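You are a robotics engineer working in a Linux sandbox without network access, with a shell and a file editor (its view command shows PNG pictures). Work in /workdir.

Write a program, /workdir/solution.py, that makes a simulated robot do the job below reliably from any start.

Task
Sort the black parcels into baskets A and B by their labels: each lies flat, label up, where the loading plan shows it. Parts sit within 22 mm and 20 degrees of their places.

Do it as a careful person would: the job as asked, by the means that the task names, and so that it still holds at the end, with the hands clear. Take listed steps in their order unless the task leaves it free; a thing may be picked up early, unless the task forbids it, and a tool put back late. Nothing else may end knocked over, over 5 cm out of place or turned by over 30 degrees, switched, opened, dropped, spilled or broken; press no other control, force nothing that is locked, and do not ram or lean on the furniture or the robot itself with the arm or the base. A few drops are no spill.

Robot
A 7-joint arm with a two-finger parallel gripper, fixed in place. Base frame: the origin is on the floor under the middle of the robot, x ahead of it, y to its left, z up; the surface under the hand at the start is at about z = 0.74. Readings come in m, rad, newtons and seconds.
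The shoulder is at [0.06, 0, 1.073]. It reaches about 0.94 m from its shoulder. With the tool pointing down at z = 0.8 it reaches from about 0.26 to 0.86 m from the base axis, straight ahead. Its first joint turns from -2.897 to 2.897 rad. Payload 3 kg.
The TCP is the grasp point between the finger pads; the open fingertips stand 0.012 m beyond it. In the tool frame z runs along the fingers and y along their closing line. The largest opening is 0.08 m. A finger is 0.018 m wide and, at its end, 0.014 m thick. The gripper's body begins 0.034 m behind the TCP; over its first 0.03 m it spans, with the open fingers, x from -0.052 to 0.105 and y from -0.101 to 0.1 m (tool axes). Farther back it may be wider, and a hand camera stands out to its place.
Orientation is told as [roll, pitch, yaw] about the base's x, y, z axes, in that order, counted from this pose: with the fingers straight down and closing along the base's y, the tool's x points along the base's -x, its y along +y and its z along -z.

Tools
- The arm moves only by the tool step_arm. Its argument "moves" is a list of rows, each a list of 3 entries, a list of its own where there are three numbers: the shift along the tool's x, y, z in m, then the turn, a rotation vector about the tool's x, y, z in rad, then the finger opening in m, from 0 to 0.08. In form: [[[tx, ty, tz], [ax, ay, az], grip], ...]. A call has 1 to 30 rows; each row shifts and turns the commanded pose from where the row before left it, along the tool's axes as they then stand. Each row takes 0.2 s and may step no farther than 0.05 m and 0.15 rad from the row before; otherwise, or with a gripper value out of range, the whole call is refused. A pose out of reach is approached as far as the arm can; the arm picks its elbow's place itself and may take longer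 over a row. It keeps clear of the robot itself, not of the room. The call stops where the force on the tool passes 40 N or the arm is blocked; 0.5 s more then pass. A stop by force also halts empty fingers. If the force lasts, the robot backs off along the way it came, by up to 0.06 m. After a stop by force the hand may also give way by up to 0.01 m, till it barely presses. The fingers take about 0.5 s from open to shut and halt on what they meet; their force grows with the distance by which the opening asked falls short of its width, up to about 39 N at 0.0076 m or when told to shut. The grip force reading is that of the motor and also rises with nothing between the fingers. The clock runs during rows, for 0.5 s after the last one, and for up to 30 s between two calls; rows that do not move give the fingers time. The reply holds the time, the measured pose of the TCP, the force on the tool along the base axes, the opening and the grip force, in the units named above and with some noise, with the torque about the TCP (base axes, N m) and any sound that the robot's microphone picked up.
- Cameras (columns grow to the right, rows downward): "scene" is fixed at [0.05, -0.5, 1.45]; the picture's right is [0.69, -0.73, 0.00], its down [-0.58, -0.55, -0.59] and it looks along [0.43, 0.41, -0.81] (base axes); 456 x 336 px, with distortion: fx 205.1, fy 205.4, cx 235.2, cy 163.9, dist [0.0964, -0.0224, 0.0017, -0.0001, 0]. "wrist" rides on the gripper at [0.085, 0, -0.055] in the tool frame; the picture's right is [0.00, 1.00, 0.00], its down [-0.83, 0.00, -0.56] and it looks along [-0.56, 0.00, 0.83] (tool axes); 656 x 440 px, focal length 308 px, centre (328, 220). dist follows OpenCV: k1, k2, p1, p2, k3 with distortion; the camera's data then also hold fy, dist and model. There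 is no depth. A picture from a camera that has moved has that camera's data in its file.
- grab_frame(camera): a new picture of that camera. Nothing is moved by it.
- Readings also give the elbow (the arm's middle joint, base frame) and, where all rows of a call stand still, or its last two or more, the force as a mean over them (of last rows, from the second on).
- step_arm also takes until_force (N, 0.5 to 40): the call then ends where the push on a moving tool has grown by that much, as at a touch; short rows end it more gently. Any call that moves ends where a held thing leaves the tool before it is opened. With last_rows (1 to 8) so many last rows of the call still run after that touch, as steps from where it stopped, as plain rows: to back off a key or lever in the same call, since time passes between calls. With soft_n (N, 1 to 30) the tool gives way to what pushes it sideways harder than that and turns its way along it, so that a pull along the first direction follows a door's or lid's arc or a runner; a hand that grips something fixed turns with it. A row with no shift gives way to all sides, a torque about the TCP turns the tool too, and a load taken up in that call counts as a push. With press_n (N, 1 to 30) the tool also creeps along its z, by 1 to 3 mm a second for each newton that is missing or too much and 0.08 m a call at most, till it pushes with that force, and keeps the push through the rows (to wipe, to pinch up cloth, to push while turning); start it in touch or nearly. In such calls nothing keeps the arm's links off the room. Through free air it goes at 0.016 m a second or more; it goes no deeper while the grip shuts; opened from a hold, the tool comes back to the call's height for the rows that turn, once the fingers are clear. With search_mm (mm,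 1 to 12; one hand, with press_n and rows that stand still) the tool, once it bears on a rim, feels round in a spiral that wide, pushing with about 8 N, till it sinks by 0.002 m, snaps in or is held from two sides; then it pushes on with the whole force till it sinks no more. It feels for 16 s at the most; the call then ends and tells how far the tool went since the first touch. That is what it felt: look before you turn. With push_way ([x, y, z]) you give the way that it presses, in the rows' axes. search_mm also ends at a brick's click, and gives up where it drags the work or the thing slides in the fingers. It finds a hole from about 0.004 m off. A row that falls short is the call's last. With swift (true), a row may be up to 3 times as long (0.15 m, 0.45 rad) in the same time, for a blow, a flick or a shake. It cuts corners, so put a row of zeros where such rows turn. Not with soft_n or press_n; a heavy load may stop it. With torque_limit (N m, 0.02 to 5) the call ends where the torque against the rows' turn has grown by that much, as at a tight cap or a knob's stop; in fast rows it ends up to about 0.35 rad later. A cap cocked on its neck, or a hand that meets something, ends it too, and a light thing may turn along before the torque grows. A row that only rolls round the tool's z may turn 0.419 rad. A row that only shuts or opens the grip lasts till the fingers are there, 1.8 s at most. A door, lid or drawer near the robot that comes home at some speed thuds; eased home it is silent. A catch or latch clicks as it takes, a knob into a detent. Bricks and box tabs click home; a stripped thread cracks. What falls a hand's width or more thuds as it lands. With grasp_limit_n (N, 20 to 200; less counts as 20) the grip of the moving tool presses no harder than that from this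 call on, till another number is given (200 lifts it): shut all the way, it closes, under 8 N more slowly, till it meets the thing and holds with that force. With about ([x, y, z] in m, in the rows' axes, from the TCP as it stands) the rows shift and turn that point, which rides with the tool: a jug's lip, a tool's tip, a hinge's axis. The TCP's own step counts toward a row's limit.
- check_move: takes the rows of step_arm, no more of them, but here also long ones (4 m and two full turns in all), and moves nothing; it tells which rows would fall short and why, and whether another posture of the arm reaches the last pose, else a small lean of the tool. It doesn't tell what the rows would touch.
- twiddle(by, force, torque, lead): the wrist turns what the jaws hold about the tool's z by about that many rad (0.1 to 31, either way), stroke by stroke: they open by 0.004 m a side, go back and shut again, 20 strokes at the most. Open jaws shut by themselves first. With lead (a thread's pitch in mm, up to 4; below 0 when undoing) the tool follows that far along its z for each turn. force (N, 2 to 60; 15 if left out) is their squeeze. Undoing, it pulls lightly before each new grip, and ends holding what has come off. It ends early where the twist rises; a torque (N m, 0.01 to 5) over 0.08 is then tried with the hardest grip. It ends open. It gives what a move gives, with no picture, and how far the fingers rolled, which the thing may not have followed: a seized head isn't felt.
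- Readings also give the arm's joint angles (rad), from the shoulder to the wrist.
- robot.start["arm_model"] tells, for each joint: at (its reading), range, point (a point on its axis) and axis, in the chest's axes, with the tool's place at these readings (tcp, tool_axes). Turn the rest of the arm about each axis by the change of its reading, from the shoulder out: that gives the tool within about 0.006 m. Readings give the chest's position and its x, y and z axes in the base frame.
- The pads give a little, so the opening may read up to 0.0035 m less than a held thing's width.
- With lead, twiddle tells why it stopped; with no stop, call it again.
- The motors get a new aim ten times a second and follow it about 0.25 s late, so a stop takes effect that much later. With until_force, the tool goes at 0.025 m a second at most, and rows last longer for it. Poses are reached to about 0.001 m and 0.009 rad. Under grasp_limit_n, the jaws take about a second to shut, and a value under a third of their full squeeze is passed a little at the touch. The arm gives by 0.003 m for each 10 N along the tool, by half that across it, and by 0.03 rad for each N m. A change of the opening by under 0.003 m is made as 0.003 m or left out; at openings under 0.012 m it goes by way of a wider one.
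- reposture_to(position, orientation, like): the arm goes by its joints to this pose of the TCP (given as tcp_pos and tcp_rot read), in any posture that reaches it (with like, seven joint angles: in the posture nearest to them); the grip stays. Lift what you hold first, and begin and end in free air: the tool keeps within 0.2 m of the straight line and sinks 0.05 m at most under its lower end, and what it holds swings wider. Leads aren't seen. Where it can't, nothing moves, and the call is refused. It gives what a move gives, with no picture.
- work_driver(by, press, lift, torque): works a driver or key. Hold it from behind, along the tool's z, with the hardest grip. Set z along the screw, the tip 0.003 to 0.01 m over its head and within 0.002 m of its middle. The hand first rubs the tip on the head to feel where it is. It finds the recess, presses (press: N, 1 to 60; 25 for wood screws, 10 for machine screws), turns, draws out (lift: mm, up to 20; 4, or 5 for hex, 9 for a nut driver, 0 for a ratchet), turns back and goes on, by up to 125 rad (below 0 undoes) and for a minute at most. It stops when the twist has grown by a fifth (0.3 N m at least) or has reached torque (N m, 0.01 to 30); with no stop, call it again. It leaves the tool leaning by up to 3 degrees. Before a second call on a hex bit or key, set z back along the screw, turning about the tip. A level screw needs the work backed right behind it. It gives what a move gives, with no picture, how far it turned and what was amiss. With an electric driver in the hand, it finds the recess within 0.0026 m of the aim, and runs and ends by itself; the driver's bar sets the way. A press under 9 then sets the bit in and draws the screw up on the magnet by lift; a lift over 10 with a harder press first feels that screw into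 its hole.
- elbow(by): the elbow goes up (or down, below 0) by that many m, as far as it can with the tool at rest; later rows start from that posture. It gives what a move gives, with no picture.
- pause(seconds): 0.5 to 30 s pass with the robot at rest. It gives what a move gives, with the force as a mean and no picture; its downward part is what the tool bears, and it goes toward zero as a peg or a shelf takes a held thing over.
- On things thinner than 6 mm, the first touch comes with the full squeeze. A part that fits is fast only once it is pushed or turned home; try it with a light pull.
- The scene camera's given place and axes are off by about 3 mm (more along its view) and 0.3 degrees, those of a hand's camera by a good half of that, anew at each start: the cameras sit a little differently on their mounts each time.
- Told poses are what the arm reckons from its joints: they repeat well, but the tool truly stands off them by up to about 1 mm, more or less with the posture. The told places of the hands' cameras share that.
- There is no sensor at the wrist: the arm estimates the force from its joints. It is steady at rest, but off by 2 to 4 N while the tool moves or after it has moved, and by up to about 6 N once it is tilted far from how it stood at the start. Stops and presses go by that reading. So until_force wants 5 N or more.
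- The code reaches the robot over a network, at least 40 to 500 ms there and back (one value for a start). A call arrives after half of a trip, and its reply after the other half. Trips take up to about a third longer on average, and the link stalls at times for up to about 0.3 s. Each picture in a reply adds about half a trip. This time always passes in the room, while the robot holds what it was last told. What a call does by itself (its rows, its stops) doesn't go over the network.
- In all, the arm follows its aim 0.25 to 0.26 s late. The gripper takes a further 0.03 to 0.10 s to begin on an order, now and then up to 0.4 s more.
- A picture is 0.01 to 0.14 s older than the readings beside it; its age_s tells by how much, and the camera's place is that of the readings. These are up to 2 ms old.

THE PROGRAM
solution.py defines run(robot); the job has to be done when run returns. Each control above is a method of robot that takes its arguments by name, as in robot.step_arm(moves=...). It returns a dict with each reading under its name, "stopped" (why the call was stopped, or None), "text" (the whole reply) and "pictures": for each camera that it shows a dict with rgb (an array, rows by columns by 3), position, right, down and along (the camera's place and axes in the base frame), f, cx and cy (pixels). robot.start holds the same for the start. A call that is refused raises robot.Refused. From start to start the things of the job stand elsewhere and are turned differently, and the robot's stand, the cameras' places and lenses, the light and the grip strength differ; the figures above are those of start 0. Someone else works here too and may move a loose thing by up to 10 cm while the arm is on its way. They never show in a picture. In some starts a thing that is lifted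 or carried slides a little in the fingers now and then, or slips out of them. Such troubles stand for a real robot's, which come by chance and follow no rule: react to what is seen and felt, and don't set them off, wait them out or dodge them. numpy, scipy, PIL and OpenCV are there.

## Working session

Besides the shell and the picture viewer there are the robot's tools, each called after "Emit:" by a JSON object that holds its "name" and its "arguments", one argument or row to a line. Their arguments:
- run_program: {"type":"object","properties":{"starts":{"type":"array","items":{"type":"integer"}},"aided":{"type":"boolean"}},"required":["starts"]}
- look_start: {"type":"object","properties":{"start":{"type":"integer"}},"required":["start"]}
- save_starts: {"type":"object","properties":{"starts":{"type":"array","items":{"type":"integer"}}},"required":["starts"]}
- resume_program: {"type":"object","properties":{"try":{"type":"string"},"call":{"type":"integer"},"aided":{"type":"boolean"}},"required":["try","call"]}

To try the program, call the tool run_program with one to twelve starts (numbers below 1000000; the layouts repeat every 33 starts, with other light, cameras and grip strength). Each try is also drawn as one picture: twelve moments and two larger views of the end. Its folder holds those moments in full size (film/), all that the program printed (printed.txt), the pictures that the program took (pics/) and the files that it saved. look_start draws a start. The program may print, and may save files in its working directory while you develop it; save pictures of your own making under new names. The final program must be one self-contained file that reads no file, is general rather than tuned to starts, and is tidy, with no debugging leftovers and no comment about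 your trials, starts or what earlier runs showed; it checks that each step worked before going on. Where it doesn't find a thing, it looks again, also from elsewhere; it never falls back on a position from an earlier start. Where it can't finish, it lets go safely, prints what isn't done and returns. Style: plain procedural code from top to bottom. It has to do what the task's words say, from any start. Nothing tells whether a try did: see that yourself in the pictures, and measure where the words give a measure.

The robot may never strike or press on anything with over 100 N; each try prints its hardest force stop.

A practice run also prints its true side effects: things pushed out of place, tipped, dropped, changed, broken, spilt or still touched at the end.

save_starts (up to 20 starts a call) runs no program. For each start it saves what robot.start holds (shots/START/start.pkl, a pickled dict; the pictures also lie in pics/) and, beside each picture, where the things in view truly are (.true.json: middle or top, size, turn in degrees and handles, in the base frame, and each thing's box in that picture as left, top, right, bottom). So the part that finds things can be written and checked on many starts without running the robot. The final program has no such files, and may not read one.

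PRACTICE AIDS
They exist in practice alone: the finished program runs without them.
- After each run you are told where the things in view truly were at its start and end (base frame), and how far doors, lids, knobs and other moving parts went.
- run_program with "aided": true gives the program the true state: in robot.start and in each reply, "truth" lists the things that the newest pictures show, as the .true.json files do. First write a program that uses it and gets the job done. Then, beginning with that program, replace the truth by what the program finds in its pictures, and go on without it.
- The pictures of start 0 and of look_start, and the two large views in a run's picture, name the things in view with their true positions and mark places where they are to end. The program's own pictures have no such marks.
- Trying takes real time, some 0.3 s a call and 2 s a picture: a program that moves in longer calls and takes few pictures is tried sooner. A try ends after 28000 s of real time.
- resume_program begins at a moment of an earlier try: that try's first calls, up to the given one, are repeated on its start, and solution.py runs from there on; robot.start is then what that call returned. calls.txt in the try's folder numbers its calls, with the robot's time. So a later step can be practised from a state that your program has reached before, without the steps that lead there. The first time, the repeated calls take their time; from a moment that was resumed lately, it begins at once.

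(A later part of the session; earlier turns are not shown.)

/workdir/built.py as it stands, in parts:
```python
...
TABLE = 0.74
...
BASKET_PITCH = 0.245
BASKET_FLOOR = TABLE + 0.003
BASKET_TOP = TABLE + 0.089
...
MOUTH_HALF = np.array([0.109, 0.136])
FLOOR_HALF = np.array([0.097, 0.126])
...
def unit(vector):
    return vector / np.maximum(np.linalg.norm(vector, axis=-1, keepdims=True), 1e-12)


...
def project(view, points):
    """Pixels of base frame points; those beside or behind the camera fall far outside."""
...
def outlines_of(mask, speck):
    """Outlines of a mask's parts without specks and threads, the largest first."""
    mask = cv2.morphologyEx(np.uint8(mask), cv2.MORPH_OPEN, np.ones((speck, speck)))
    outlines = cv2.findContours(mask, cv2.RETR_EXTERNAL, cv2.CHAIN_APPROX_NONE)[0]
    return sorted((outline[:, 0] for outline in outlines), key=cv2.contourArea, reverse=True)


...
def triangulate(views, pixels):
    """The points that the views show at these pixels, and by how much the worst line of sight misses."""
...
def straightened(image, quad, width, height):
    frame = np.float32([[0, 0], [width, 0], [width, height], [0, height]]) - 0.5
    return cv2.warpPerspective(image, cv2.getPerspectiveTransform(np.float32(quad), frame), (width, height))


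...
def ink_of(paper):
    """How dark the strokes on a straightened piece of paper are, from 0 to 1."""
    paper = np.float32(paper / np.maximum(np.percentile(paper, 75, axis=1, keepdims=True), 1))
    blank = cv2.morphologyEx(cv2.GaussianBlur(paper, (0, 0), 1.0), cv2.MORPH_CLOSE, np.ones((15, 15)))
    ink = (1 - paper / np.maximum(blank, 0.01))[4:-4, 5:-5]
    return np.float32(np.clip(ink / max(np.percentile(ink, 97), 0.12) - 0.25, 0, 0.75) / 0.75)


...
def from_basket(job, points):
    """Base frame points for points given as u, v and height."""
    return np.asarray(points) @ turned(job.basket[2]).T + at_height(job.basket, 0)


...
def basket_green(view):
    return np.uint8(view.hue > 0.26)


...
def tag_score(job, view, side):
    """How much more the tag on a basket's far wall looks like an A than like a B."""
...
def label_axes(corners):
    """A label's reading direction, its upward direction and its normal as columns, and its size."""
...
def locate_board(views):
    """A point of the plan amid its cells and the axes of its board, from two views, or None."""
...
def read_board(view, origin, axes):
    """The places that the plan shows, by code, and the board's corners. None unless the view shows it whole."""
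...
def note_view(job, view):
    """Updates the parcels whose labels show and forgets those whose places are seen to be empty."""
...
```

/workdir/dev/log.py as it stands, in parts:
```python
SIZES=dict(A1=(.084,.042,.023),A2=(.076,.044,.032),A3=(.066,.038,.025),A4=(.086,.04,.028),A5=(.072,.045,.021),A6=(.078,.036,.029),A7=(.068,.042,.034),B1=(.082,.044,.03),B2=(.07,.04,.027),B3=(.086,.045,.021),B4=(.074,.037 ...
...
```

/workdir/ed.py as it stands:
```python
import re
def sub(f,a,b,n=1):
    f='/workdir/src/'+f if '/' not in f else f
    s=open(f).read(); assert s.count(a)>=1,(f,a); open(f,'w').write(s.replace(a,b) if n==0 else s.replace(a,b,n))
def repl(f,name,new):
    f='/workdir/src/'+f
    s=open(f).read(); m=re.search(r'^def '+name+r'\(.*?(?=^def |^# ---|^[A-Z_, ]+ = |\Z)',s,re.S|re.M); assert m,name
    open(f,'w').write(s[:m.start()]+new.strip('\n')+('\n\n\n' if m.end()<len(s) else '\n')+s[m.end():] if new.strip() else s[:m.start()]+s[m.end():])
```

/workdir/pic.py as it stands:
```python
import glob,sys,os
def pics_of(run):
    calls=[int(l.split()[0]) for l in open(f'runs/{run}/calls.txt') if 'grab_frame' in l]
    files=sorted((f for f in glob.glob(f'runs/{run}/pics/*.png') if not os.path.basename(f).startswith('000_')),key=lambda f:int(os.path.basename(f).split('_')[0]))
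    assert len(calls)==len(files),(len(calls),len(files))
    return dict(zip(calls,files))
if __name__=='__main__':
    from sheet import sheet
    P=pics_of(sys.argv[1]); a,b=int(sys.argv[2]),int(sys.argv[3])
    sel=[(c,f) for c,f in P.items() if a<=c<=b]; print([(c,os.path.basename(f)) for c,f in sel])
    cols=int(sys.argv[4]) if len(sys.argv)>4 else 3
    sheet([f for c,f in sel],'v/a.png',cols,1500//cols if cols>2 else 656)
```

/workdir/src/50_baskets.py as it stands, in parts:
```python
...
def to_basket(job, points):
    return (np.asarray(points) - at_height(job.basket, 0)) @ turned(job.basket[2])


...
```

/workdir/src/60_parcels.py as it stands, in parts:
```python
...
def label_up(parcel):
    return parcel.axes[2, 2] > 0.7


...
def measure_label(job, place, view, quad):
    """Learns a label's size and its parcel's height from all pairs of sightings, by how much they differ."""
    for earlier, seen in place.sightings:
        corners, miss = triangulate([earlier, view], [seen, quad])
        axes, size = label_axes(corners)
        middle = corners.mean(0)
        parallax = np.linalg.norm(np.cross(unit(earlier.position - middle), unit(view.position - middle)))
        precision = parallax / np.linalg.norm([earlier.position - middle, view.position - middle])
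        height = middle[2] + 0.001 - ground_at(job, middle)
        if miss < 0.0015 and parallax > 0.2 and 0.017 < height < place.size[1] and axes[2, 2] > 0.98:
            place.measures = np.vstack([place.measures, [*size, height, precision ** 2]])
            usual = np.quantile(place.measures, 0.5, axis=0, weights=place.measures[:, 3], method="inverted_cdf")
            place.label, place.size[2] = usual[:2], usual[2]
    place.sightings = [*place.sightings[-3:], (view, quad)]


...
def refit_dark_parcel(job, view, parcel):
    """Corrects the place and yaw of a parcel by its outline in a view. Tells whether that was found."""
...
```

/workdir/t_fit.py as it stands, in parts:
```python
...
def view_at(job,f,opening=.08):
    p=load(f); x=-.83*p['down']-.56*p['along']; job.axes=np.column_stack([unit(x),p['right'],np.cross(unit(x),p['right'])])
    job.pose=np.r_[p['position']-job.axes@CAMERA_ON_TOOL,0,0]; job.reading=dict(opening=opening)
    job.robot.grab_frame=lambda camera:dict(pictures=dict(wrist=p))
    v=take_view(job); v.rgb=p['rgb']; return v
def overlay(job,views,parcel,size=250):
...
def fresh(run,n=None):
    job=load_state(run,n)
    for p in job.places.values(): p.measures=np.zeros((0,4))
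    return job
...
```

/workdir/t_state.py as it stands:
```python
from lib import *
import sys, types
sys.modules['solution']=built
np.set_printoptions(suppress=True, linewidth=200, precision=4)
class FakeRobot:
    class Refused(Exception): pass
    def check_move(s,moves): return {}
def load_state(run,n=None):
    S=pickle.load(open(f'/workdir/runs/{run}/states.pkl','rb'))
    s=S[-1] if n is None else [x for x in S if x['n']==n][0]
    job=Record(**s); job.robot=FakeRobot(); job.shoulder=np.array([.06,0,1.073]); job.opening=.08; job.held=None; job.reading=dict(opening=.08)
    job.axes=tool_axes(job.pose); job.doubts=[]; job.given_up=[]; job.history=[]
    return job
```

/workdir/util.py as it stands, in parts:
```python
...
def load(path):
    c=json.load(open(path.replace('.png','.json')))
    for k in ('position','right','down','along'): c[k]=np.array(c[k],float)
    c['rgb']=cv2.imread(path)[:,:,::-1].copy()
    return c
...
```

View /workdir/v/a.png

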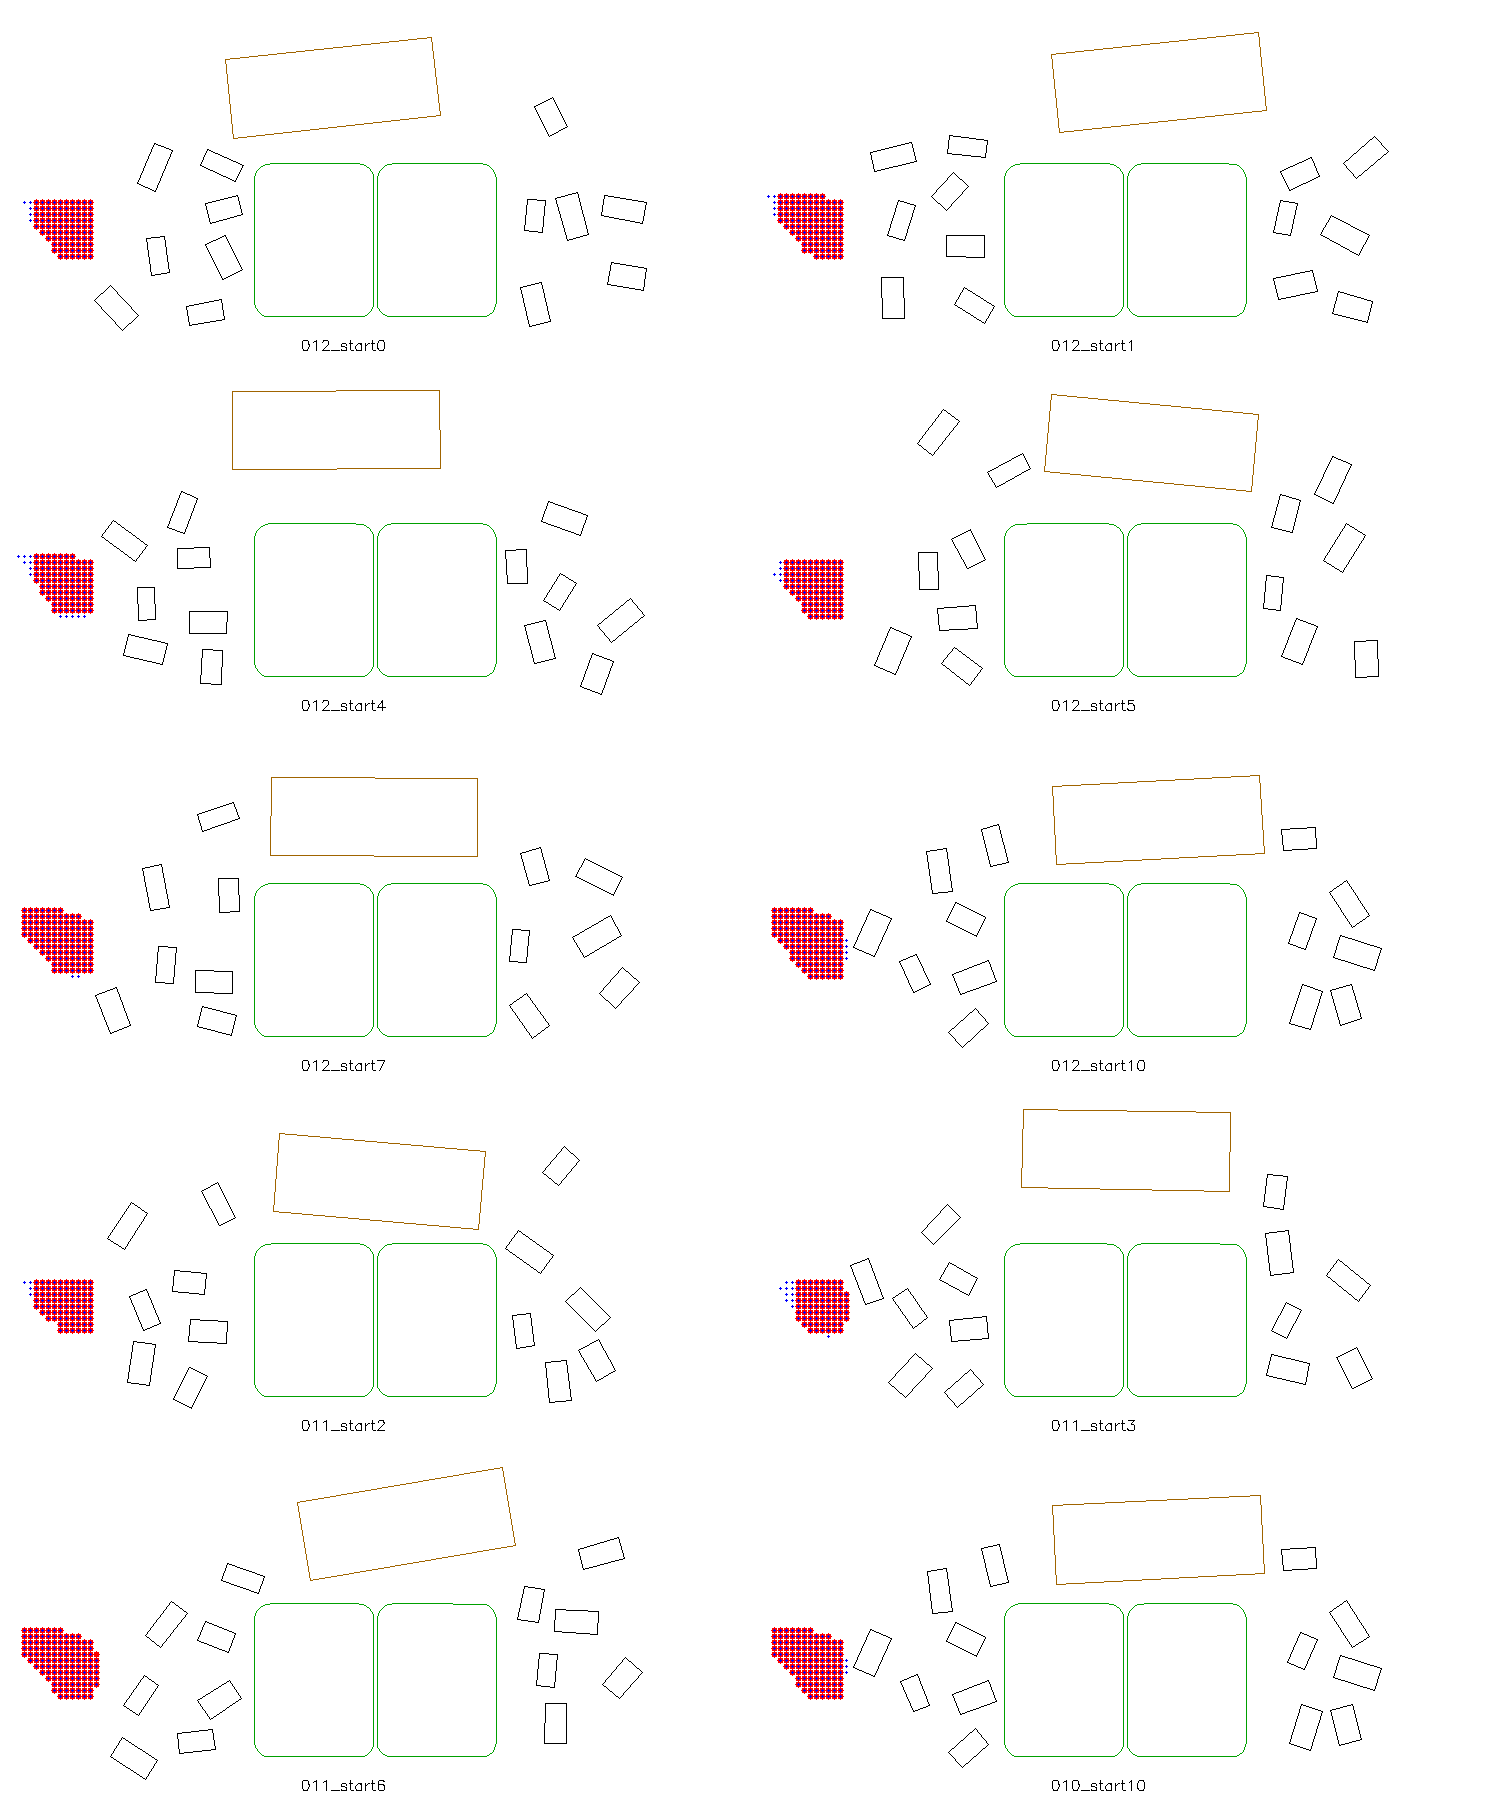

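```bash
cd /workdir && cat > t_h.py <<'E'
from t_fit import *
def ml(job, place, view, quad, real=built.measure_label):
    code=[c for c,p in job.places.items() if p is place][0]
    for earlier, seen in place.sightings:
        corners, miss = triangulate([earlier, view], [seen, quad]); axes, size = label_axes(corners); middle = corners.mean(0)
        parallax = np.linalg.norm(np.cross(unit(earlier.position - middle), unit(view.position - middle)))
        print(code,'miss',round(miss*1e3,1),'par',round(parallax,2),'dH',round((middle[2]+.001-TABLE-SIZES[code][2])*1e3,1),'nz',round(axes[2,2],3))
    real(job,place,view,quad)
built.measure_label=ml
for run in sys.argv[1:]:
    S=pickle.load(open(f'runs/{run}/states.pkl','rb')); job=fresh(run,S[0]['n'])
    [setattr(p,'label',None) or p.size.__setitem__(2,.027) for p in job.places.values()]; job.parcels=[]; F=[f for c,f in pics_of(run).items() if c<=S[0]['n']][-8:]
    for f in F:
        v=view_at(job,f); note_view(job,v); print('--',[p.code for p in job.parcels if p.view is v])
E
OMP_NUM_THREADS=1 python3 t_h.py 012_start0 012_start1
cat > t_plan.py <<'E'
from t_fit import *
def one(run):
    cv2.setNumThreads(1)
    S=pickle.load(open(f'runs/{run}/states.pkl','rb')); job=fresh(run,S[0]['n']); F=[f for c,f in pics_of(run).items() if c<=S[0]['n']][:-8]
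    V=[view_at(job,f) for f in F[-2:]]; board=locate_board(V); out=[run,len(F)]
    for v in V:
        r=board and read_board(v,*board)
        out.append(None if not r else (len(r[0]),round(1e3*max(np.abs(p.spot-job.places[c].spot).max() for c,p in r[0].items()),1),round(1e3*max(np.abs(p.size[:2]-SIZES[c][:2]).max() for c,p in r[0].items()),1),round(1e3*np.abs(r[1]-job.board).max(),1)))
    right,both,left=[view_at(job,f) for f in F[-5:-2]]
    out.append([round(tag_score(job, view, side) * -side,2) for view, side in ((left, -1), (both, -1), (both, 1), (right, 1))])
    return out
with mp.Pool(2) as p:
    for r in p.map(one,sys.argv[1:],1): print(r)
E
OMP_NUM_THREADS=1 python3 t_plan.py 012_start0 012_start1 012_start4 012_start5 012_start7 012_start10 011_start2 011_start3 011_start6
```

```text
-- ['A4', 'A6']
A4 miss 0.2 par 0.15 dH -0.7 nz 0.989
A6 miss 0.1 par 0.16 dH 0.6 nz 1.0
-- ['B5', 'A4', 'A6']
A4 miss 0.4 par 0.53 dH -0.5 nz 0.999
A4 miss 0.4 par 0.41 dH -0.7 nz 1.0
B5 miss 0.8 par 0.46 dH -2.4 nz 1.0
A6 miss 0.3 par 0.49 dH 0.5 nz 1.0
A6 miss 0.3 par 0.38 dH 0.0 nz 1.0
-- ['B2', 'A2', 'A4', 'B5', 'A6']
A2 miss 0.3 par 0.25 dH -2.7 nz 1.0
B2 miss 0.4 par 0.24 dH 0.4 nz 0.998
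A4 miss 0.5 par 0.34 dH 0.6 nz 0.999
A4 miss 0.5 par 0.22 dH 0.2 nz 1.0
A4 miss 0.1 par 0.21 dH -2.0 nz 0.999
B5 miss 0.5 par 0.26 dH -2.2 nz 1.0
B5 miss 0.3 par 0.23 dH -3.1 nz 0.999
-- ['A2', 'B1', 'B2', 'A4', 'B5']
-- ['A1', 'A7']
A7 miss 0.2 par 0.19 dH -3.4 nz 1.0
-- ['A7']
A1 miss 0.3 par 0.43 dH 0.1 nz 1.0
A7 miss 0.4 par 0.23 dH -3.3 nz 0.998
A7 miss 0.3 par 0.18 dH -2.4 nz 0.999
-- ['A5', 'B6', 'A1', 'B3', 'A7']
A5 miss 0.1 par 0.16 dH 1.3 nz 0.999
B3 miss 0.1 par 0.17 dH 1.4 nz 1.0
A1 miss 0.4 par 0.33 dH 0.3 nz 1.0
A1 miss 0.1 par 0.15 dH 1.7 nz 1.0
-- ['A5', 'B3', 'A1']
-- ['B5', 'A6', 'A4']
B5 miss 0.4 par 0.22 dH -1.7 nz 1.0
A4 miss 0.5 par 0.18 dH -1.5 nz 1.0
A6 miss 0.4 par 0.19 dH 0.2 nz 1.0
-- ['B5', 'A4', 'A6']
B5 miss 0.2 par 0.37 dH -0.9 nz 1.0
B5 miss 0.4 par 0.33 dH -2.7 nz 1.0
-- ['B2', 'A2', 'B5']
A2 miss 0.3 par 0.18 dH 0.0 nz 1.0
B5 miss 0.2 par 0.22 dH -1.7 nz 1.0
B5 miss 0.3 par 0.25 dH -4.5 nz 1.0
B5 miss 0.2 par 0.16 dH -0.5 nz 0.998
A4 miss 0.2 par 0.2 dH -2.1 nz 0.999
A4 miss 0.2 par 0.16 dH -6.3 nz 0.999
-- ['B1', 'A2', 'B5', 'A4']
-- ['A7', 'A1']
A1 miss 0.4 par 0.13 dH 2.0 nz 0.999
A7 miss 0.3 par 0.15 dH -2.1 nz 1.0
-- ['A1', 'A7']
A7 miss 0.4 par 0.44 dH -3.5 nz 0.999
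A7 miss 0.2 par 0.41 dH -2.8 nz 0.999
-- ['B6', 'B3', 'A7']
B6 miss 0.2 par 0.26 dH -0.5 nz 1.0
B3 miss 0.2 par 0.26 dH -0.1 nz 1.0
A1 miss 0.3 par 0.25 dH 0.4 nz 1.0
A1 miss 0.1 par 0.19 dH 1.8 nz 0.999
-- ['B6', 'A5', 'B3', 'A1']
['012_start0', 7, (13, np.float64(0.0), np.float64(2.2), np.float64(0.0)), (13, np.float64(1.6), np.float64(1.7), np.float64(0.7)), [0.35, -0.26, 0.06, -0.16]]
['012_start1', 7, (13, np.float64(0.4), np.float64(1.5), np.float64(0.1)), None, [0.37, 0.62, -0.17, -0.0]]
['012_start4', 7, (13, np.float64(0.4), np.float64(2.4), np.float64(0.1)), (13, np.float64(1.0), np.float64(1.6), np.float64(0.5)), [0.77, 0.43, 0.21, 0.3]]
['012_start5', 7, (13, np.float64(0.0), np.float64(1.5), np.float64(0.1)), (13, np.float64(1.5), np.float64(1.5), np.float64(1.1)), [0.77, 0.36, 0.09, 0.31]]
['012_start7', 7, (13, np.float64(0.0), np.float64(1.7), np.float64(0.0)), (13, np.float64(0.8), np.float64(1.0), np.float64(0.5)), [0.8, 0.46, 0.1, 0.32]]
['012_start10', 7, (13, np.float64(0.0), np.float64(1.5), np.float64(0.0)), (13, np.float64(0.9), np.float64(1.5), np.float64(1.2)), [0.77, 0.29, 0.21, 0.3]]
['011_start2', 7, (13, np.float64(0.4), np.float64(1.1), np.float64(0.1)), (13, np.float64(1.2), np.float64(0.8), np.float64(0.7)), [0.78, 0.49, 0.19, 0.27]]
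['011_start3', 7, (13, np.float64(0.0), np.float64(2.8), np.float64(0.1)), (13, np.float64(1.2), np.float64(2.2), np.float64(1.2)), [0.78, 0.39, 0.24, 0.28]]
['011_start6', 7, (13, np.float64(0.4), np.float64(1.2), np.float64(0.0)), (13, np.float64(0.9), np.float64(1.6), np.float64(0.7)), [0.76, 0.74, 0.19, 0.3]]
```

```bash
cd /workdir && cat > t_tag.py <<'E'
from t_fit import *
rows=[]
for run in sys.argv[1:]:
    S=pickle.load(open(f'runs/{run}/states.pkl','rb')); job=fresh(run,S[0]['n']); F=[f for c,f in pics_of(run).items() if c<=S[0]['n']][:-8]
    right,both,left=[view_at(job,f) for f in F[-5:-2]]; row=[]
    for view, side in ((left, -1), (both, -1), (both, 1), (right, 1)):
        corners = [[-0.08, MOUTH_HALF[1], BASKET_TOP], [0.08, MOUTH_HALF[1], BASKET_TOP],[0.08, FLOOR_HALF[1], BASKET_FLOOR], [-0.08, FLOOR_HALF[1], BASKET_FLOOR]]
        quad = project(view, from_basket(job, np.array(corners) + [side * BASKET_PITCH / 2, 0, 0]))
        im=straightened(view.rgb,quad,200,108).copy()
        tags = outlines_of(straightened(basket_green(view) | view.blocked, quad, 200, 108) == 0, 11)
        ink=np.zeros((108,150,3),np.uint8)
        if tags:
            x, y, width, height = cv2.boundingRect(tags[0]); cv2.rectangle(im,(x,y),(x+width,y+height),(255,0,0))
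            paper = straightened(view.grey, quad, 200, 108)[y:y + height, x:x + width]; k=ink_of(paper[2:-2, width // 6:-width // 6]); ink[:k.shape[0],:k.shape[1]]=k[...,None]*255
        cv2.putText(ink,f'{tag_score(job,view,side)*-side:.2f}',(90,100),0,.5,(255,255,0))
        row+=[im,ink]
    rows.append(np.hstack(row))
cv2.imwrite('v/a.png',np.vstack(rows)[...,::-1])
E
OMP_NUM_THREADS=1 python3 t_tag.py 012_start0 012_start1 012_start4 012_start5 012_start7 011_start6
```

```text
(no output)
```

View /workdir/v/a.png

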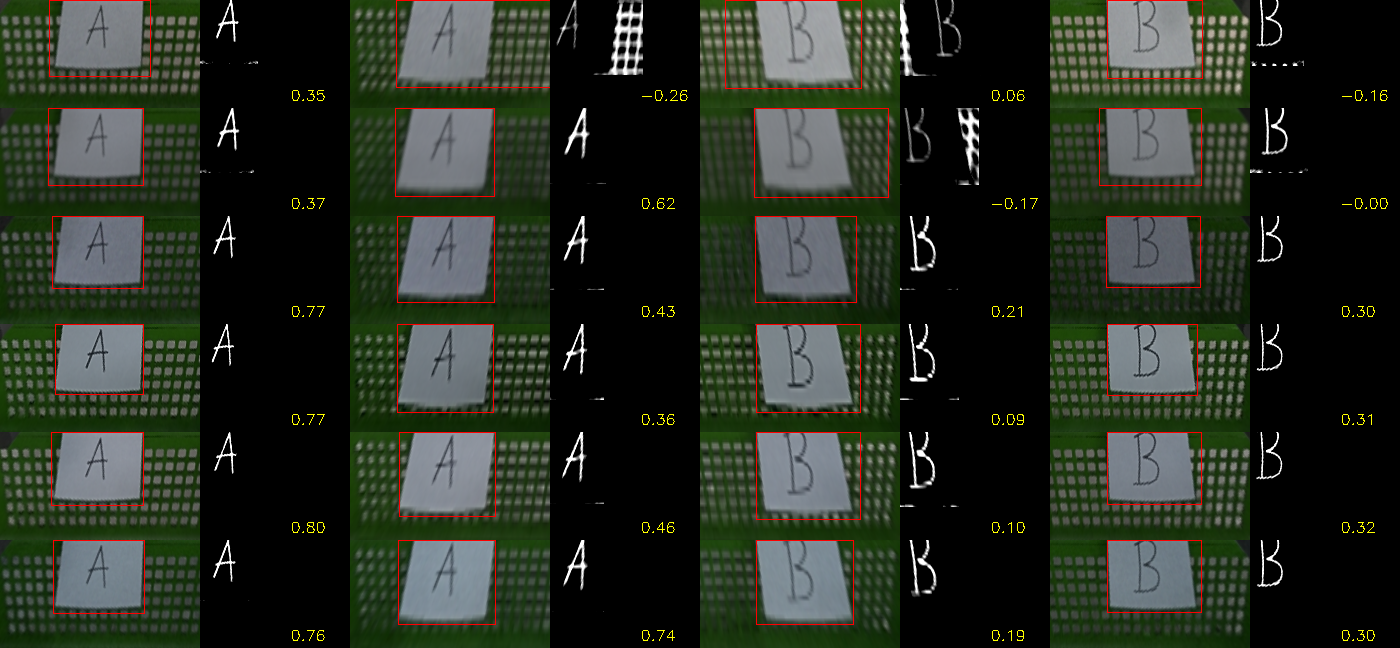

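```bash
cd /workdir && python3 - <<'E'
from ed import *
sub('50_baskets.py','''    tags = outlines_of(straightened(basket_green(view) | view.blocked, quad, 200, 108) == 0, 11)''','''    tags = outlines_of(straightened(np.uint8(view.hue > 0.08) | view.blocked, quad, 200, 108) == 0, 15)''')
sub('50_baskets.py','paper[2:-2, width // 6:-width // 6]','paper[:-height // 10, width // 6:-width // 6]')
sub('60_parcels.py','parallax > 0.2 and','parallax > 0.12 and')
sub('/workdir/t_tag.py','basket_green(view) | view.blocked, quad, 200, 108) == 0, 11','np.uint8(view.hue > 0.08) | view.blocked, quad, 200, 108) == 0, 15')
sub('/workdir/t_tag.py','paper[2:-2,','paper[:-height // 10,')
E
OMP_NUM_THREADS=1 python3 t_plan.py 012_start0 012_start1 012_start4 012_start5 012_start7 012_start10 011_start2 011_start3 011_start6 | sed 's/.*)\?, \[/[/'
cat > t_refit.py <<'E'
# replays close-in views of unlabelled parcels through the refit
from t_fit import *
import re
def one(run):
    cv2.setNumThreads(1); out=io.StringIO(); ims=[]
    P=pics_of(run); L=open(f'runs/{run}/printed.txt').read().split('\n')
    with contextlib.redirect_stdout(out):
        for i,l in enumerate(L):
            m=re.match(r'== #(\d+) .* (carry|drag) (\S+) \[\s*(\S+)\s+(\S+)',l)
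            if not m: continue
            n=int(m[1]); job=fresh(run,n); uv=np.array([float(m[4]),float(m[5])])/1e3
            p=min(job.parcels,key=lambda p:np.linalg.norm(to_basket(job,p.centre)[:2]-uv))
            if label_up(p) and p.code: continue
            c=min(c for c in P if c>n); v=view_at(job,P[c]); note_view(job,v)
            print(run,n,m[2],p.axes[2].round(1),'old:',next((x for x in L[i+1:i+4] if x.startswith('refit')),None)); print('     new:',end=' ')
            t=time.time(); ok=refit_dark_parcel(job,v,p); ims.append(overlay(job,[v],p)[:,:250].copy()); cv2.putText(ims[-1],f'{run[9:]} {n} {ok}',(5,15),0,.5,(255,0,0))
    return out.getvalue(),ims
with mp.Pool(2) as p: R=p.map(one,sys.argv[1:],1)
print(''.join(r[0] for r in R)); ims=sum((r[1] for r in R),[]); ims+=[np.zeros_like(ims[0])]*(-len(ims)%8)
cv2.imwrite('v/a.png',cv2.resize(np.vstack([np.hstack(ims[k:k+8]) for k in range(0,len(ims),8)]),None,fx=.8,fy=.8,interpolation=cv2.INTER_AREA)[...,::-1])
E
OMP_NUM_THREADS=1 python3 t_refit.py 012_start0 012_start1 012_start4 012_start5 012_start7 012_start10
```

```text
[0.78, 0.8, 0.25, 0.31]]
[0.79, 0.73, 0.27, 0.27]]
[0.77, 0.78, 0.26, 0.3]]
[0.77, 0.8, 0.28, 0.32]]
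[0.8, 0.79, 0.28, 0.35]]
[0.76, 0.78, 0.28, 0.34]]
[0.78, 0.78, 0.16, 0.31]]
[0.79, 0.76, 0.26, 0.3]]
[0.78, 0.77, 0.19, 0.33]]
012_start0 155 carry [ 0.  0. -1.] old: refit [-1.4 -0.6] 0.3 [-0.1 -0.  -0. ] 0.0005
     new: refit [-1.7 -1.6  0.1] 0.4 [0.9 0.2 0.3] 0.78
012_start0 174 carry [ 1.  0. -0.] old: refit [-3.5  1.2] 0.4 [ 0.8 -7.6 -0.2] 0.0014
     new: refit [0.3 0.2 0. ] 3.5 [ 0.   0.3 -0.4] 0.28
012_start0 464 carry [ 0. -0. -1.] old: refit [1.4 0.3] -0.8 [ 0.1 -0.1  0. ] 0.0004
     new: refit [ 1.2  0.4 -0.5] 1.6 [ 0.7 -0.3 -1.1] 0.79
012_start0 483 carry [-0.  0. -1.] old: refit [1.9 0.4] -0.8 [0.1 0.2 0.1] 0.0005
     new: refit [ 1.5  0.1 -0.5] 0.5 [ 0.4  0.9 -1. ] 0.79
012_start0 503 carry [ 1. -0.  0.] old: refit [2.1 3.6] 0.5 [ 1.  -8.5 -0.2] 0.0015
     new: refit [ 0.2 -0.4  0.4] 0.9 [ 0.7  1.1 -2.3] 0.26
012_start1 327 carry [ 0.  0. -1.] old: refit [-0.4  0.8] 1.0 [-0.   1.   0.1] 0.0006
     new: refit [-0.   0.1  0.1] 0.8 [0.1 2.7 0.2] 0.84
012_start1 346 carry [-0.  0. -1.] old: refit [-1.1 -0.6] 0.4 [ 0.9 -0.   0.1] 0.0007
     new: refit [-0.7 -1.2  0.3] 0.4 [0.6 2.3 0.6] 0.86
012_start1 366 carry [ 1. -0. -0.] old: refit [2.9 4. ] 0.2 [-7.5  1.7 -0.2] 0.0014
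     new: refit [-1.1  1.6  0.4] 1.7 [ 0.7  1.8 -0. ] 0.31
012_start1 417 carry [ 0.  0. -1.] old: refit [-1.3  1.1] 0.9 [4.2 1.4 0.6] 0.0012
     new: refit [-0.6  0.7  0. ] 2.0 [ 4.8 -0.7  0. ] 0.86
012_start1 570 carry [-0.  0. -1.] old: refit [ 1.7 -1.8] 3.1 [0.  1.8 0.4] 0.0009
     new: refit [ 1.1 -1.8  0.1] 0.8 [ 5.2 -0.3  0.2] 0.88
012_start1 589 carry [-1. -0. -0.] old: refit [4.5 4.9] 1.2 [-7.3  0.9 -0.2] 0.0014
     new: refit [-0.8  2.2  2.4] 2.7 [ 4.9 -0.6 -0.7] 0.3
012_start1 701 carry [ 0.  0. -1.] old: refit [-0.9 -0. ] -0.9 [-0.  0.  0.] 0.0004
     new: refit [-1.3  0.1  0.3] 0.5 [ 0.4 -0.7  0.6] 0.77
012_start1 720 carry [-0.  0. -1.] old: refit [1.7 2.3] -0.6 [0.3 0.6 0.2] 0.0006
     new: refit [1.3 2.2 0.3] 1.0 [0.7 1.5 0.6] 0.82
012_start1 740 carry [-1.  0.  0.] old: refit [-2.7  4.8] 3.5 [-7.9  0.5 -0.3] 0.0015
     new: refit [-2.5  0.7  0.3] 6.4 [ 0.6  0.3 -0.1] 0.24
012_start4 258 carry [ 0.  0. -1.] old: refit [-2.9 -1.7] -2.9 [-0.7 -0.7 -0.2] 0.0009
     new: refit [-4.3 -1.8 -0.3] 0.7 [-0.8 -0.5 -0.6] 0.77
012_start4 277 carry [1. 0. 0.] old: refit [ 5.  -3.7] 0.4 [-7.8  0.2 -0.3] 0.0014
     new: refit [ 2.9  0.3 -0.5] 1.8 [-0.9 -0.7 -0.7] 0.25
012_start4 431 carry [0. 1. 0.] old: refit [-0.7  0.5] 0.2 [-0.3 -0.1 -0.4] 0.0005
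     new: refit [-0.3 -0.2 -0.1] 0.7 [-1.6 -0.2  0.4] 0.92
012_start4 480 carry [ 0. -1.  0.] old: refit [0.1 0.3] -0.3 [0.1 0.6 0.1] 0.0005
     new: refit [-0.5  0.5 -0.4] 0.8 [-1.5 -0.8  1.7] 0.72
012_start4 499 carry [ 0. -1. -0.] old: refit [-1.   0.9] -0.7 [1.1 0.2 0.2] 0.0007
     new: refit [-0.9  0.8 -0.4] 0.6 [-1.7 -0.8  1.7] 0.73
012_start4 519 carry [ 1. -0.  0.] old: refit [-0.1  4.7] -11.3 [  0.2 -10.7  -0.2] 0.0019
     new: refit [-1.1  2.1 -0.8] 8.2 [-1.6 -1.6  1.1] 0.2
012_start4 541 carry [ 0.  0. -1.] old: refit [-1.5 -1. ] -0.5 [-0.4  0.  -0.1] 0.0004
     new: refit [-2.  -1.6  0.7] 0.2 [-1.8 -0.4  1.4] 0.9
012_start4 560 carry [1. 0. 0.] old: refit [ 2.4 -2.9] -0.2 [-4.7  0.2 -0.3] 0.0012
     new: refit [ 2.   0.3 -0.7] 2.8 [-1.5 -0.4  1.4] 0.33
012_start4 764 carry [ 0.  0. -1.] old: refit [2.9 0.6] -0.5 [0.  0.2 0.1] 0.0004
     new: refit [ 2.9  0.8 -0.3] 0.8 [-0.4  0.7 -0.5] 0.86
012_start4 789 carry [-1.  0.  0.] old: refit [-0.5 -0.1] -5.3 [ 0.1 -0.8 -0.2] 0.0008
     new: refit [-0.1  0.5  0. ] 4.1 [ 0.1  0.4 -0.8] 0.39
012_start4 814 carry [-1.  0.  0.] old: refit [-0.3 -0. ] 1.0 [ 0.2 -0.6 -0.1] 0.0009
     new: refit [0.3 0.5 0.1] 4.1 [ 0.2  0.4 -0.6] 0.39
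012_start4 839 carry [-1.  0.  0.] old: refit [-0.4 -0.2] -5.5 [ 0.2 -0.9 -0.2] 0.0008
     new: refit [-0.1  0.5  0.1] 5.2 [ 0.2  0.4 -0.5] 0.4
012_start4 864 carry [-1.  0.  0.] old: refit [-0.4 -0.3] 0.5 [ 0.2 -0.7 -0.1] 0.0009
     new: refit [-0.6 -0.   0.1] 1.4 [ 0.1  0.6 -0.3] 0.39
012_start4 889 carry [-1.  0.  0.] old: refit [ 0.  -0.2] -5.2 [ 0.2 -0.7 -0.2] 0.0008
     new: refit [0.2 0.5 0.1] 4.8 [ 0.2  0.4 -0.5] 0.4
012_start4 914 carry [-1.  0.  0.] old: refit [-0.5 -0.3] 5.0 [ 0.2 -0.5 -0.1] 0.0007
     new: refit [-0.5 -0.2  0. ] 0.8 [ 0.   0.5 -0.6] 0.4
012_start4 939 carry [-1.  0.  0.] old: refit [-0.5 -0.2] 4.9 [ 0.2 -0.6 -0.2] 0.0007
     new: refit [0.  0.4 0.1] 3.2 [ 0.1  0.3 -0.5] 0.4
012_start4 964 carry [-1.  0.  0.] old: refit [-0.7 -0.1] 4.2 [ 0.2 -0.7 -0.2] 0.0008
     new: refit [-0.7  0.  -0.1] 0.7 [-0.3  0.4 -0.9] 0.4
012_start4 989 carry [-1.  0.  0.] old: refit [-0.6 -0.1] 4.7 [ 0.2 -0.6 -0.2] 0.0007
     new: refit [-0.3  0.1 -0. ] 2.8 [-0.   0.7 -0.5] 0.39
012_start4 1014 carry [-1.  0.  0.] old: refit [-0.4  0.1] 4.6 [ 0.2 -0.5 -0.1] 0.0007
     new: refit [-0.2  0.4 -0.3] 0.4 [-0.6  0.4 -0.5] 0.41
012_start4 1039 carry [-1.  0.  0.] old: refit [-0.6 -0. ] -0.7 [ 0.2 -0.8 -0.2] 0.0008
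     new: refit [-0.3  0.3  0.1] 0.7 [ 0.1  0.5 -0.7] 0.4
012_start4 1064 carry [-1.  0.  0.] old: refit [-0.4 -0.1] -1.0 [ 0.2 -0.7 -0.2] 0.0008
     new: refit [ 0.   0.2 -0.1] 0.5 [-0.3  0.4 -0.4] 0.39
012_start4 1089 carry [-1.  0.  0.] old: refit [-0.4 -0.1] -5.4 [ 0.1 -0.7 -0.2] 0.0008
     new: refit [0.1 0.6 0.1] 1.2 [ 0.2  0.5 -0.4] 0.38
012_start4 1114 carry [-1.  0.  0.] old: refit [-0.1 -0.1] 0.6 [ 0.2 -0.7 -0.1] 0.0009
     new: refit [-0.1  0.1  0. ] 0.5 [ 0.1  0.4 -0.3] 0.39
012_start4 1139 carry [-1.  0.  0.] old: refit [-0.5  0. ] 5.2 [ 0.2 -0.4 -0.1] 0.0007
     new: refit [-0.4  0.3  0. ] 3.0 [ 0.1  0.4 -0.6] 0.4
012_start4 1164 carry [-1.  0.  0.] old: refit [-0.4 -0.4] -5.8 [ 0.2 -0.8 -0.2] 0.0008
     new: refit [-0.3  0.2  0. ] 3.4 [ 0.   0.4 -0.4] 0.4
012_start4 1189 carry [-1.  0.  0.] old: refit [-0.5 -0.2] -1.3 [ 0.2 -0.7 -0.1] 0.0008
     new: refit [ 0.1 -0.   0.1] 1.3 [ 0.2  0.4 -0.4] 0.39
012_start4 1214 carry [-1.  0.  0.] old: refit [-0.5  0. ] 4.6 [ 0.2 -0.6 -0.2] 0.0007
     new: refit [-0.3  0.3  0.1] 0.1 [ 0.1  0.3 -0.5] 0.4
012_start4 1239 carry [-1.  0.  0.] old: refit [-0.6 -0. ] -5.6 [ 0.2 -0.8 -0.2] 0.0008
     new: refit [-0.3  0.4  0. ] 3.2 [ 0.   0.3 -0.5] 0.39
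012_start4 1264 carry [-1.  0.  0.] old: refit [-0.4 -0. ] -5.1 [ 0.1 -0.7 -0.2] 0.0007
     new: refit [0.1 0.9 0.1] 4.2 [ 0.1  0.4 -0.5] 0.4
012_start4 1289 carry [-1.  0.  0.] old: refit [-0.8 -0.1] 4.7 [ 0.2 -0.7 -0.2] 0.0007
     new: refit [-0.3 -0.   0. ] 1.4 [ 0.1  0.6 -0.6] 0.4
012_start4 1314 carry [-1.  0.  0.] old: refit [-0.5 -0.2] -5.7 [ 0.1 -0.8 -0.2] 0.0008
     new: refit [-0.4  0.4 -0. ] 3.6 [-0.   0.5 -0.5] 0.39
012_start4 1339 carry [-1.  0.  0.] old: refit [-0.2 -0.1] -4.8 [ 0.1 -0.8 -0.2] 0.0008
     new: refit [0.3 0.4 0. ] 2.3 [ 0.1  0.6 -0.7] 0.4
012_start4 1364 carry [-1.  0.  0.] old: refit [-0.4  0.2] 1.5 [ 0.2 -0.5 -0.1] 0.0008
     new: refit [-0.3  0.4  0. ] 1.2 [ 0.1  0.3 -0.6] 0.39
012_start4 1389 carry [-1.  0.  0.] old: refit [-0.7  0. ] 4.2 [ 0.2 -0.6 -0.2] 0.0007
     new: refit [-0.7  0.3 -0. ] 0.3 [-0.1  0.6 -0.7] 0.41
012_start4 1414 carry [-1.  0.  0.] old: refit [-0.5 -0.1] 4.0 [ 0.2 -0.7 -0.2] 0.0008
     new: refit [-0.7  0.  -0.2] 0.1 [-0.5  0.5 -0.4] 0.4
012_start4 1439 carry [-1.  0.  0.] old: refit [-1.  -0.3] 4.7 [ 0.2 -0.7 -0.2] 0.0008
     new: refit [-0.8  0.1 -0. ] 0.7 [-0.   0.5 -0.6] 0.39
012_start4 1464 carry [-1.  0.  0.] old: refit [-0.1 -0. ] 1.0 [ 0.2 -0.6 -0.1] 0.0008
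     new: refit [-0.3  0.   0.1] 0.3 [ 0.1  0.4 -0.5] 0.39
012_start4 1489 carry [-1.  0.  0.] old: refit [-0.3 -0.4] -5.3 [ 0.1 -0.7 -0.2] 0.0008
     new: refit [-0.2  0.3  0.1] 5.5 [ 0.1  0.5 -0.4] 0.39
012_start4 1514 carry [-1.  0.  0.] old: refit [-0.5 -0.3] -4.6 [ 0.2 -0.8 -0.2] 0.0008
     new: refit [-0.5  0.4 -0. ] 2.9 [-0.   0.4 -0.5] 0.39
012_start4 1539 carry [-1.  0.  0.] old: refit [-0.3 -0.3] 1.8 [ 0.2 -0.5 -0.1] 0.0009
     new: refit [-0.1  0.2 -0.2] 3.5 [-0.3  0.4 -0.4] 0.39
012_start4 1564 carry [-1.  0.  0.] old: refit [-0.3 -0.1] -4.6 [ 0.1 -0.6 -0.1] 0.0008
     new: refit [-0.   0.6  0.1] 3.3 [ 0.2  0.4 -0.5] 0.4
012_start4 1583 carry [-1.  0.  0.] old: refit [3.1 4.8] -0.9 [ 1.5 -9.1 -0.2] 0.0015
     new: refit [-1.   2.1  0.1] 2.1 [ 0.2  0.6 -0.4] 0.26
012_start4 1609 carry [ 1.  0. -0.] old: refit [3.8 2.9] -2.4 [ 1.4 -6.7 -0.2] 0.0014
     new: refit [ 0.1  0.2 -0.6] 3.1 [-1.1  0.7  1.5] 0.26
012_start5 158 carry [ 0.  0. -1.] old: refit [ 1.5 -0.2] -0.4 [0.  0.  0.1] 0.0005
     new: refit [ 1.3 -0.6  0. ] 0.5 [1.  0.8 0. ] 0.89
012_start5 177 carry [-1. -0.  0.] old: refit [2.4 3.5] 0.6 [-7.9  0.9 -0.2] 0.0015
     new: refit [-1.2 -0.1  0.5] 3.0 [ 0.9  0.8 -0. ] 0.27
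012_start5 430 carry [ 0.  0. -1.] old: refit [-0.7 -1.1] -1.5 [-0.2  0.1  0. ] 0.0004
     new: refit [-0.5 -1.   0.9] 0.4 [-0.4  0.1  1.7] 0.81
012_start5 449 carry [-0.  0. -1.] old: refit [1.3 0.8] 0.4 [0.1 0.8 0.2] 0.0008
     new: refit [0.7 1.1 0.9] 0.1 [-0.5  3.   1.9] 0.82
012_start5 469 carry [-1.  0.  0.] old: refit [-2.   2.9] -0.3 [-5.7  0.9 -0.2] 0.0013
     new: refit [-0.9 -1.1 -0.2] 0.1 [-0.3  0.9  1.7] 0.27
012_start7 398 carry [ 0.  0. -1.] old: refit [2.1 1.2] 0.9 [0.4 0.3 0.2] 0.0005
     new: refit [ 1.4  0.9 -4.3] 0.7 [ 2.3  2.1 -8.7] 0.86
012_start7 418 carry [ 0.  0. -1.] old: refit [1. 1.] 1.1 [0.3 0.5 0.3] 0.0006
     new: refit [ 0.2  0.8 -3.3] 1.3 [ 2.2  1.5 -6.6] 0.85
012_start7 437 carry [-1.  0.  0.] old: refit [3.3 4. ] 1.0 [-7.9  1.5 -0.2] 0.0015
     new: refit [-0.5  0.5  1.2] 0.6 [ 2.4  0.2 -3.6] 0.25
012_start7 675 carry [ 0.  0. -1.] old: refit [1.5 0.5] 0.0 [-0.4 -0.1 -0.1] 0.0003
     new: refit [ 1.5  0.6 -0.2] 1.1 [ 0.4  0.1 -0.4] 0.8
012_start7 695 carry [ 0. -0. -1.] old: refit [0.5 2.2] -0.6 [-0.   0.3  0.1] 0.0005
     new: refit [ 0.7  2.2 -0.2] 0.1 [ 0.1  1.1 -0.4] 0.79
012_start7 716 carry [-1.  0. -0.] old: refit [3.5 1.9] 0.8 [-7.3  0.7 -0.2] 0.0013
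     new: refit [-0.5  0.9  0.1] 0.3 [ 0.3  0.5 -1.2] 0.28
012_start10 192 carry [ 0.  0. -1.] old: refit [ 1.2 -0. ] 0.7 [0.8 0.3 0.3] 0.0006
     new: refit [ 1.  -0.6  0.1] 0.7 [2.8 0.6 0.2] 0.87
012_start10 217 carry [-1. -0. -0.] old: refit [-4.  -0.7] -5.4 [-6.9  0.7 -0.3] 0.0016
     new: refit [-1.   0.1  1. ] 0.3 [ 1.9  0.6 -1.4] 0.15
012_start10 242 carry [-1. -0. -0.] old: refit [-3.8 -0.8] -4.5 [-7.3  0.7 -0.3] 0.0017
     new: refit [-2.7  0.6  1.4] 6.1 [ 2.8  0.6 -6.4] 0.14
012_start10 267 carry [-1. -0. -0.] old: refit [-3.9 -1.1] -4.3 [-7.1  0.7 -0.3] 0.0017
     new: refit [-1.7  0.1  1.1] 0.4 [ 2.2  0.5 -2.2] 0.15
012_start10 292 carry [-1. -0. -0.] old: refit [-3.9 -1.6] 0.3 [-7.1  0.7 -0.3] 0.0017
     new: refit [-1.5  0.1  1.4] 4.2 [ 2.7  0.5 -3.7] 0.16
012_start10 317 carry [-1. -0. -0.] old: refit [-3.8 -1.8] -4.7 [-7.4  0.7 -0.3] 0.0016
     new: refit [-1.6 -0.3  1.4] 1.1 [ 2.8  0.6 -5.1] 0.16
012_start10 342 carry [-1. -0. -0.] old: refit [-3.7 -1.3] -4.7 [-7.   0.7 -0.3] 0.0016
     new: refit [-1.2  0.3  1.3] 3.5 [ 2.5  0.5 -2.9] 0.16
012_start10 367 carry [-1. -0. -0.] old: refit [-3.6 -1.7] -5.6 [-6.9  0.7 -0.2] 0.0017
     new: refit [-2.2 -0.2  1.3] 5.0 [ 2.5  0.7 -5.4] 0.16
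012_start10 386 carry [-1. -0. -0.] old: refit [3.8 4.1] -2.1 [-8.1  1.4 -0.2] 0.0014
     new: refit [-0.8  0.9  1.2] 1.2 [ 2.4  0.5 -0.3] 0.29
012_start10 617 carry [ 0.  0. -1.] old: refit [-0.7 -1.7] -0.2 [0.2 0.5 0.2] 0.0005
     new: refit [-0.9 -2.1  0.6] 0.4 [0.7 0.6 1.1] 0.83
012_start10 636 carry [-0.  0. -1.] old: refit [ 0.9 -0.3] -1.4 [0.5 0.5 0.3] 0.0006
     new: refit [ 0.5 -1.1  0.9] 1.9 [0.6 0.9 1.8] 0.79
012_start10 655 carry [ 1. -0. -0.] old: refit [ 0.7 -4.2] 0.4 [-3.9  1.2 -0.2] 0.0013
     new: refit [0.4 0.1 0.4] 0.3 [0.7 0.9 1.9] 0.26
```

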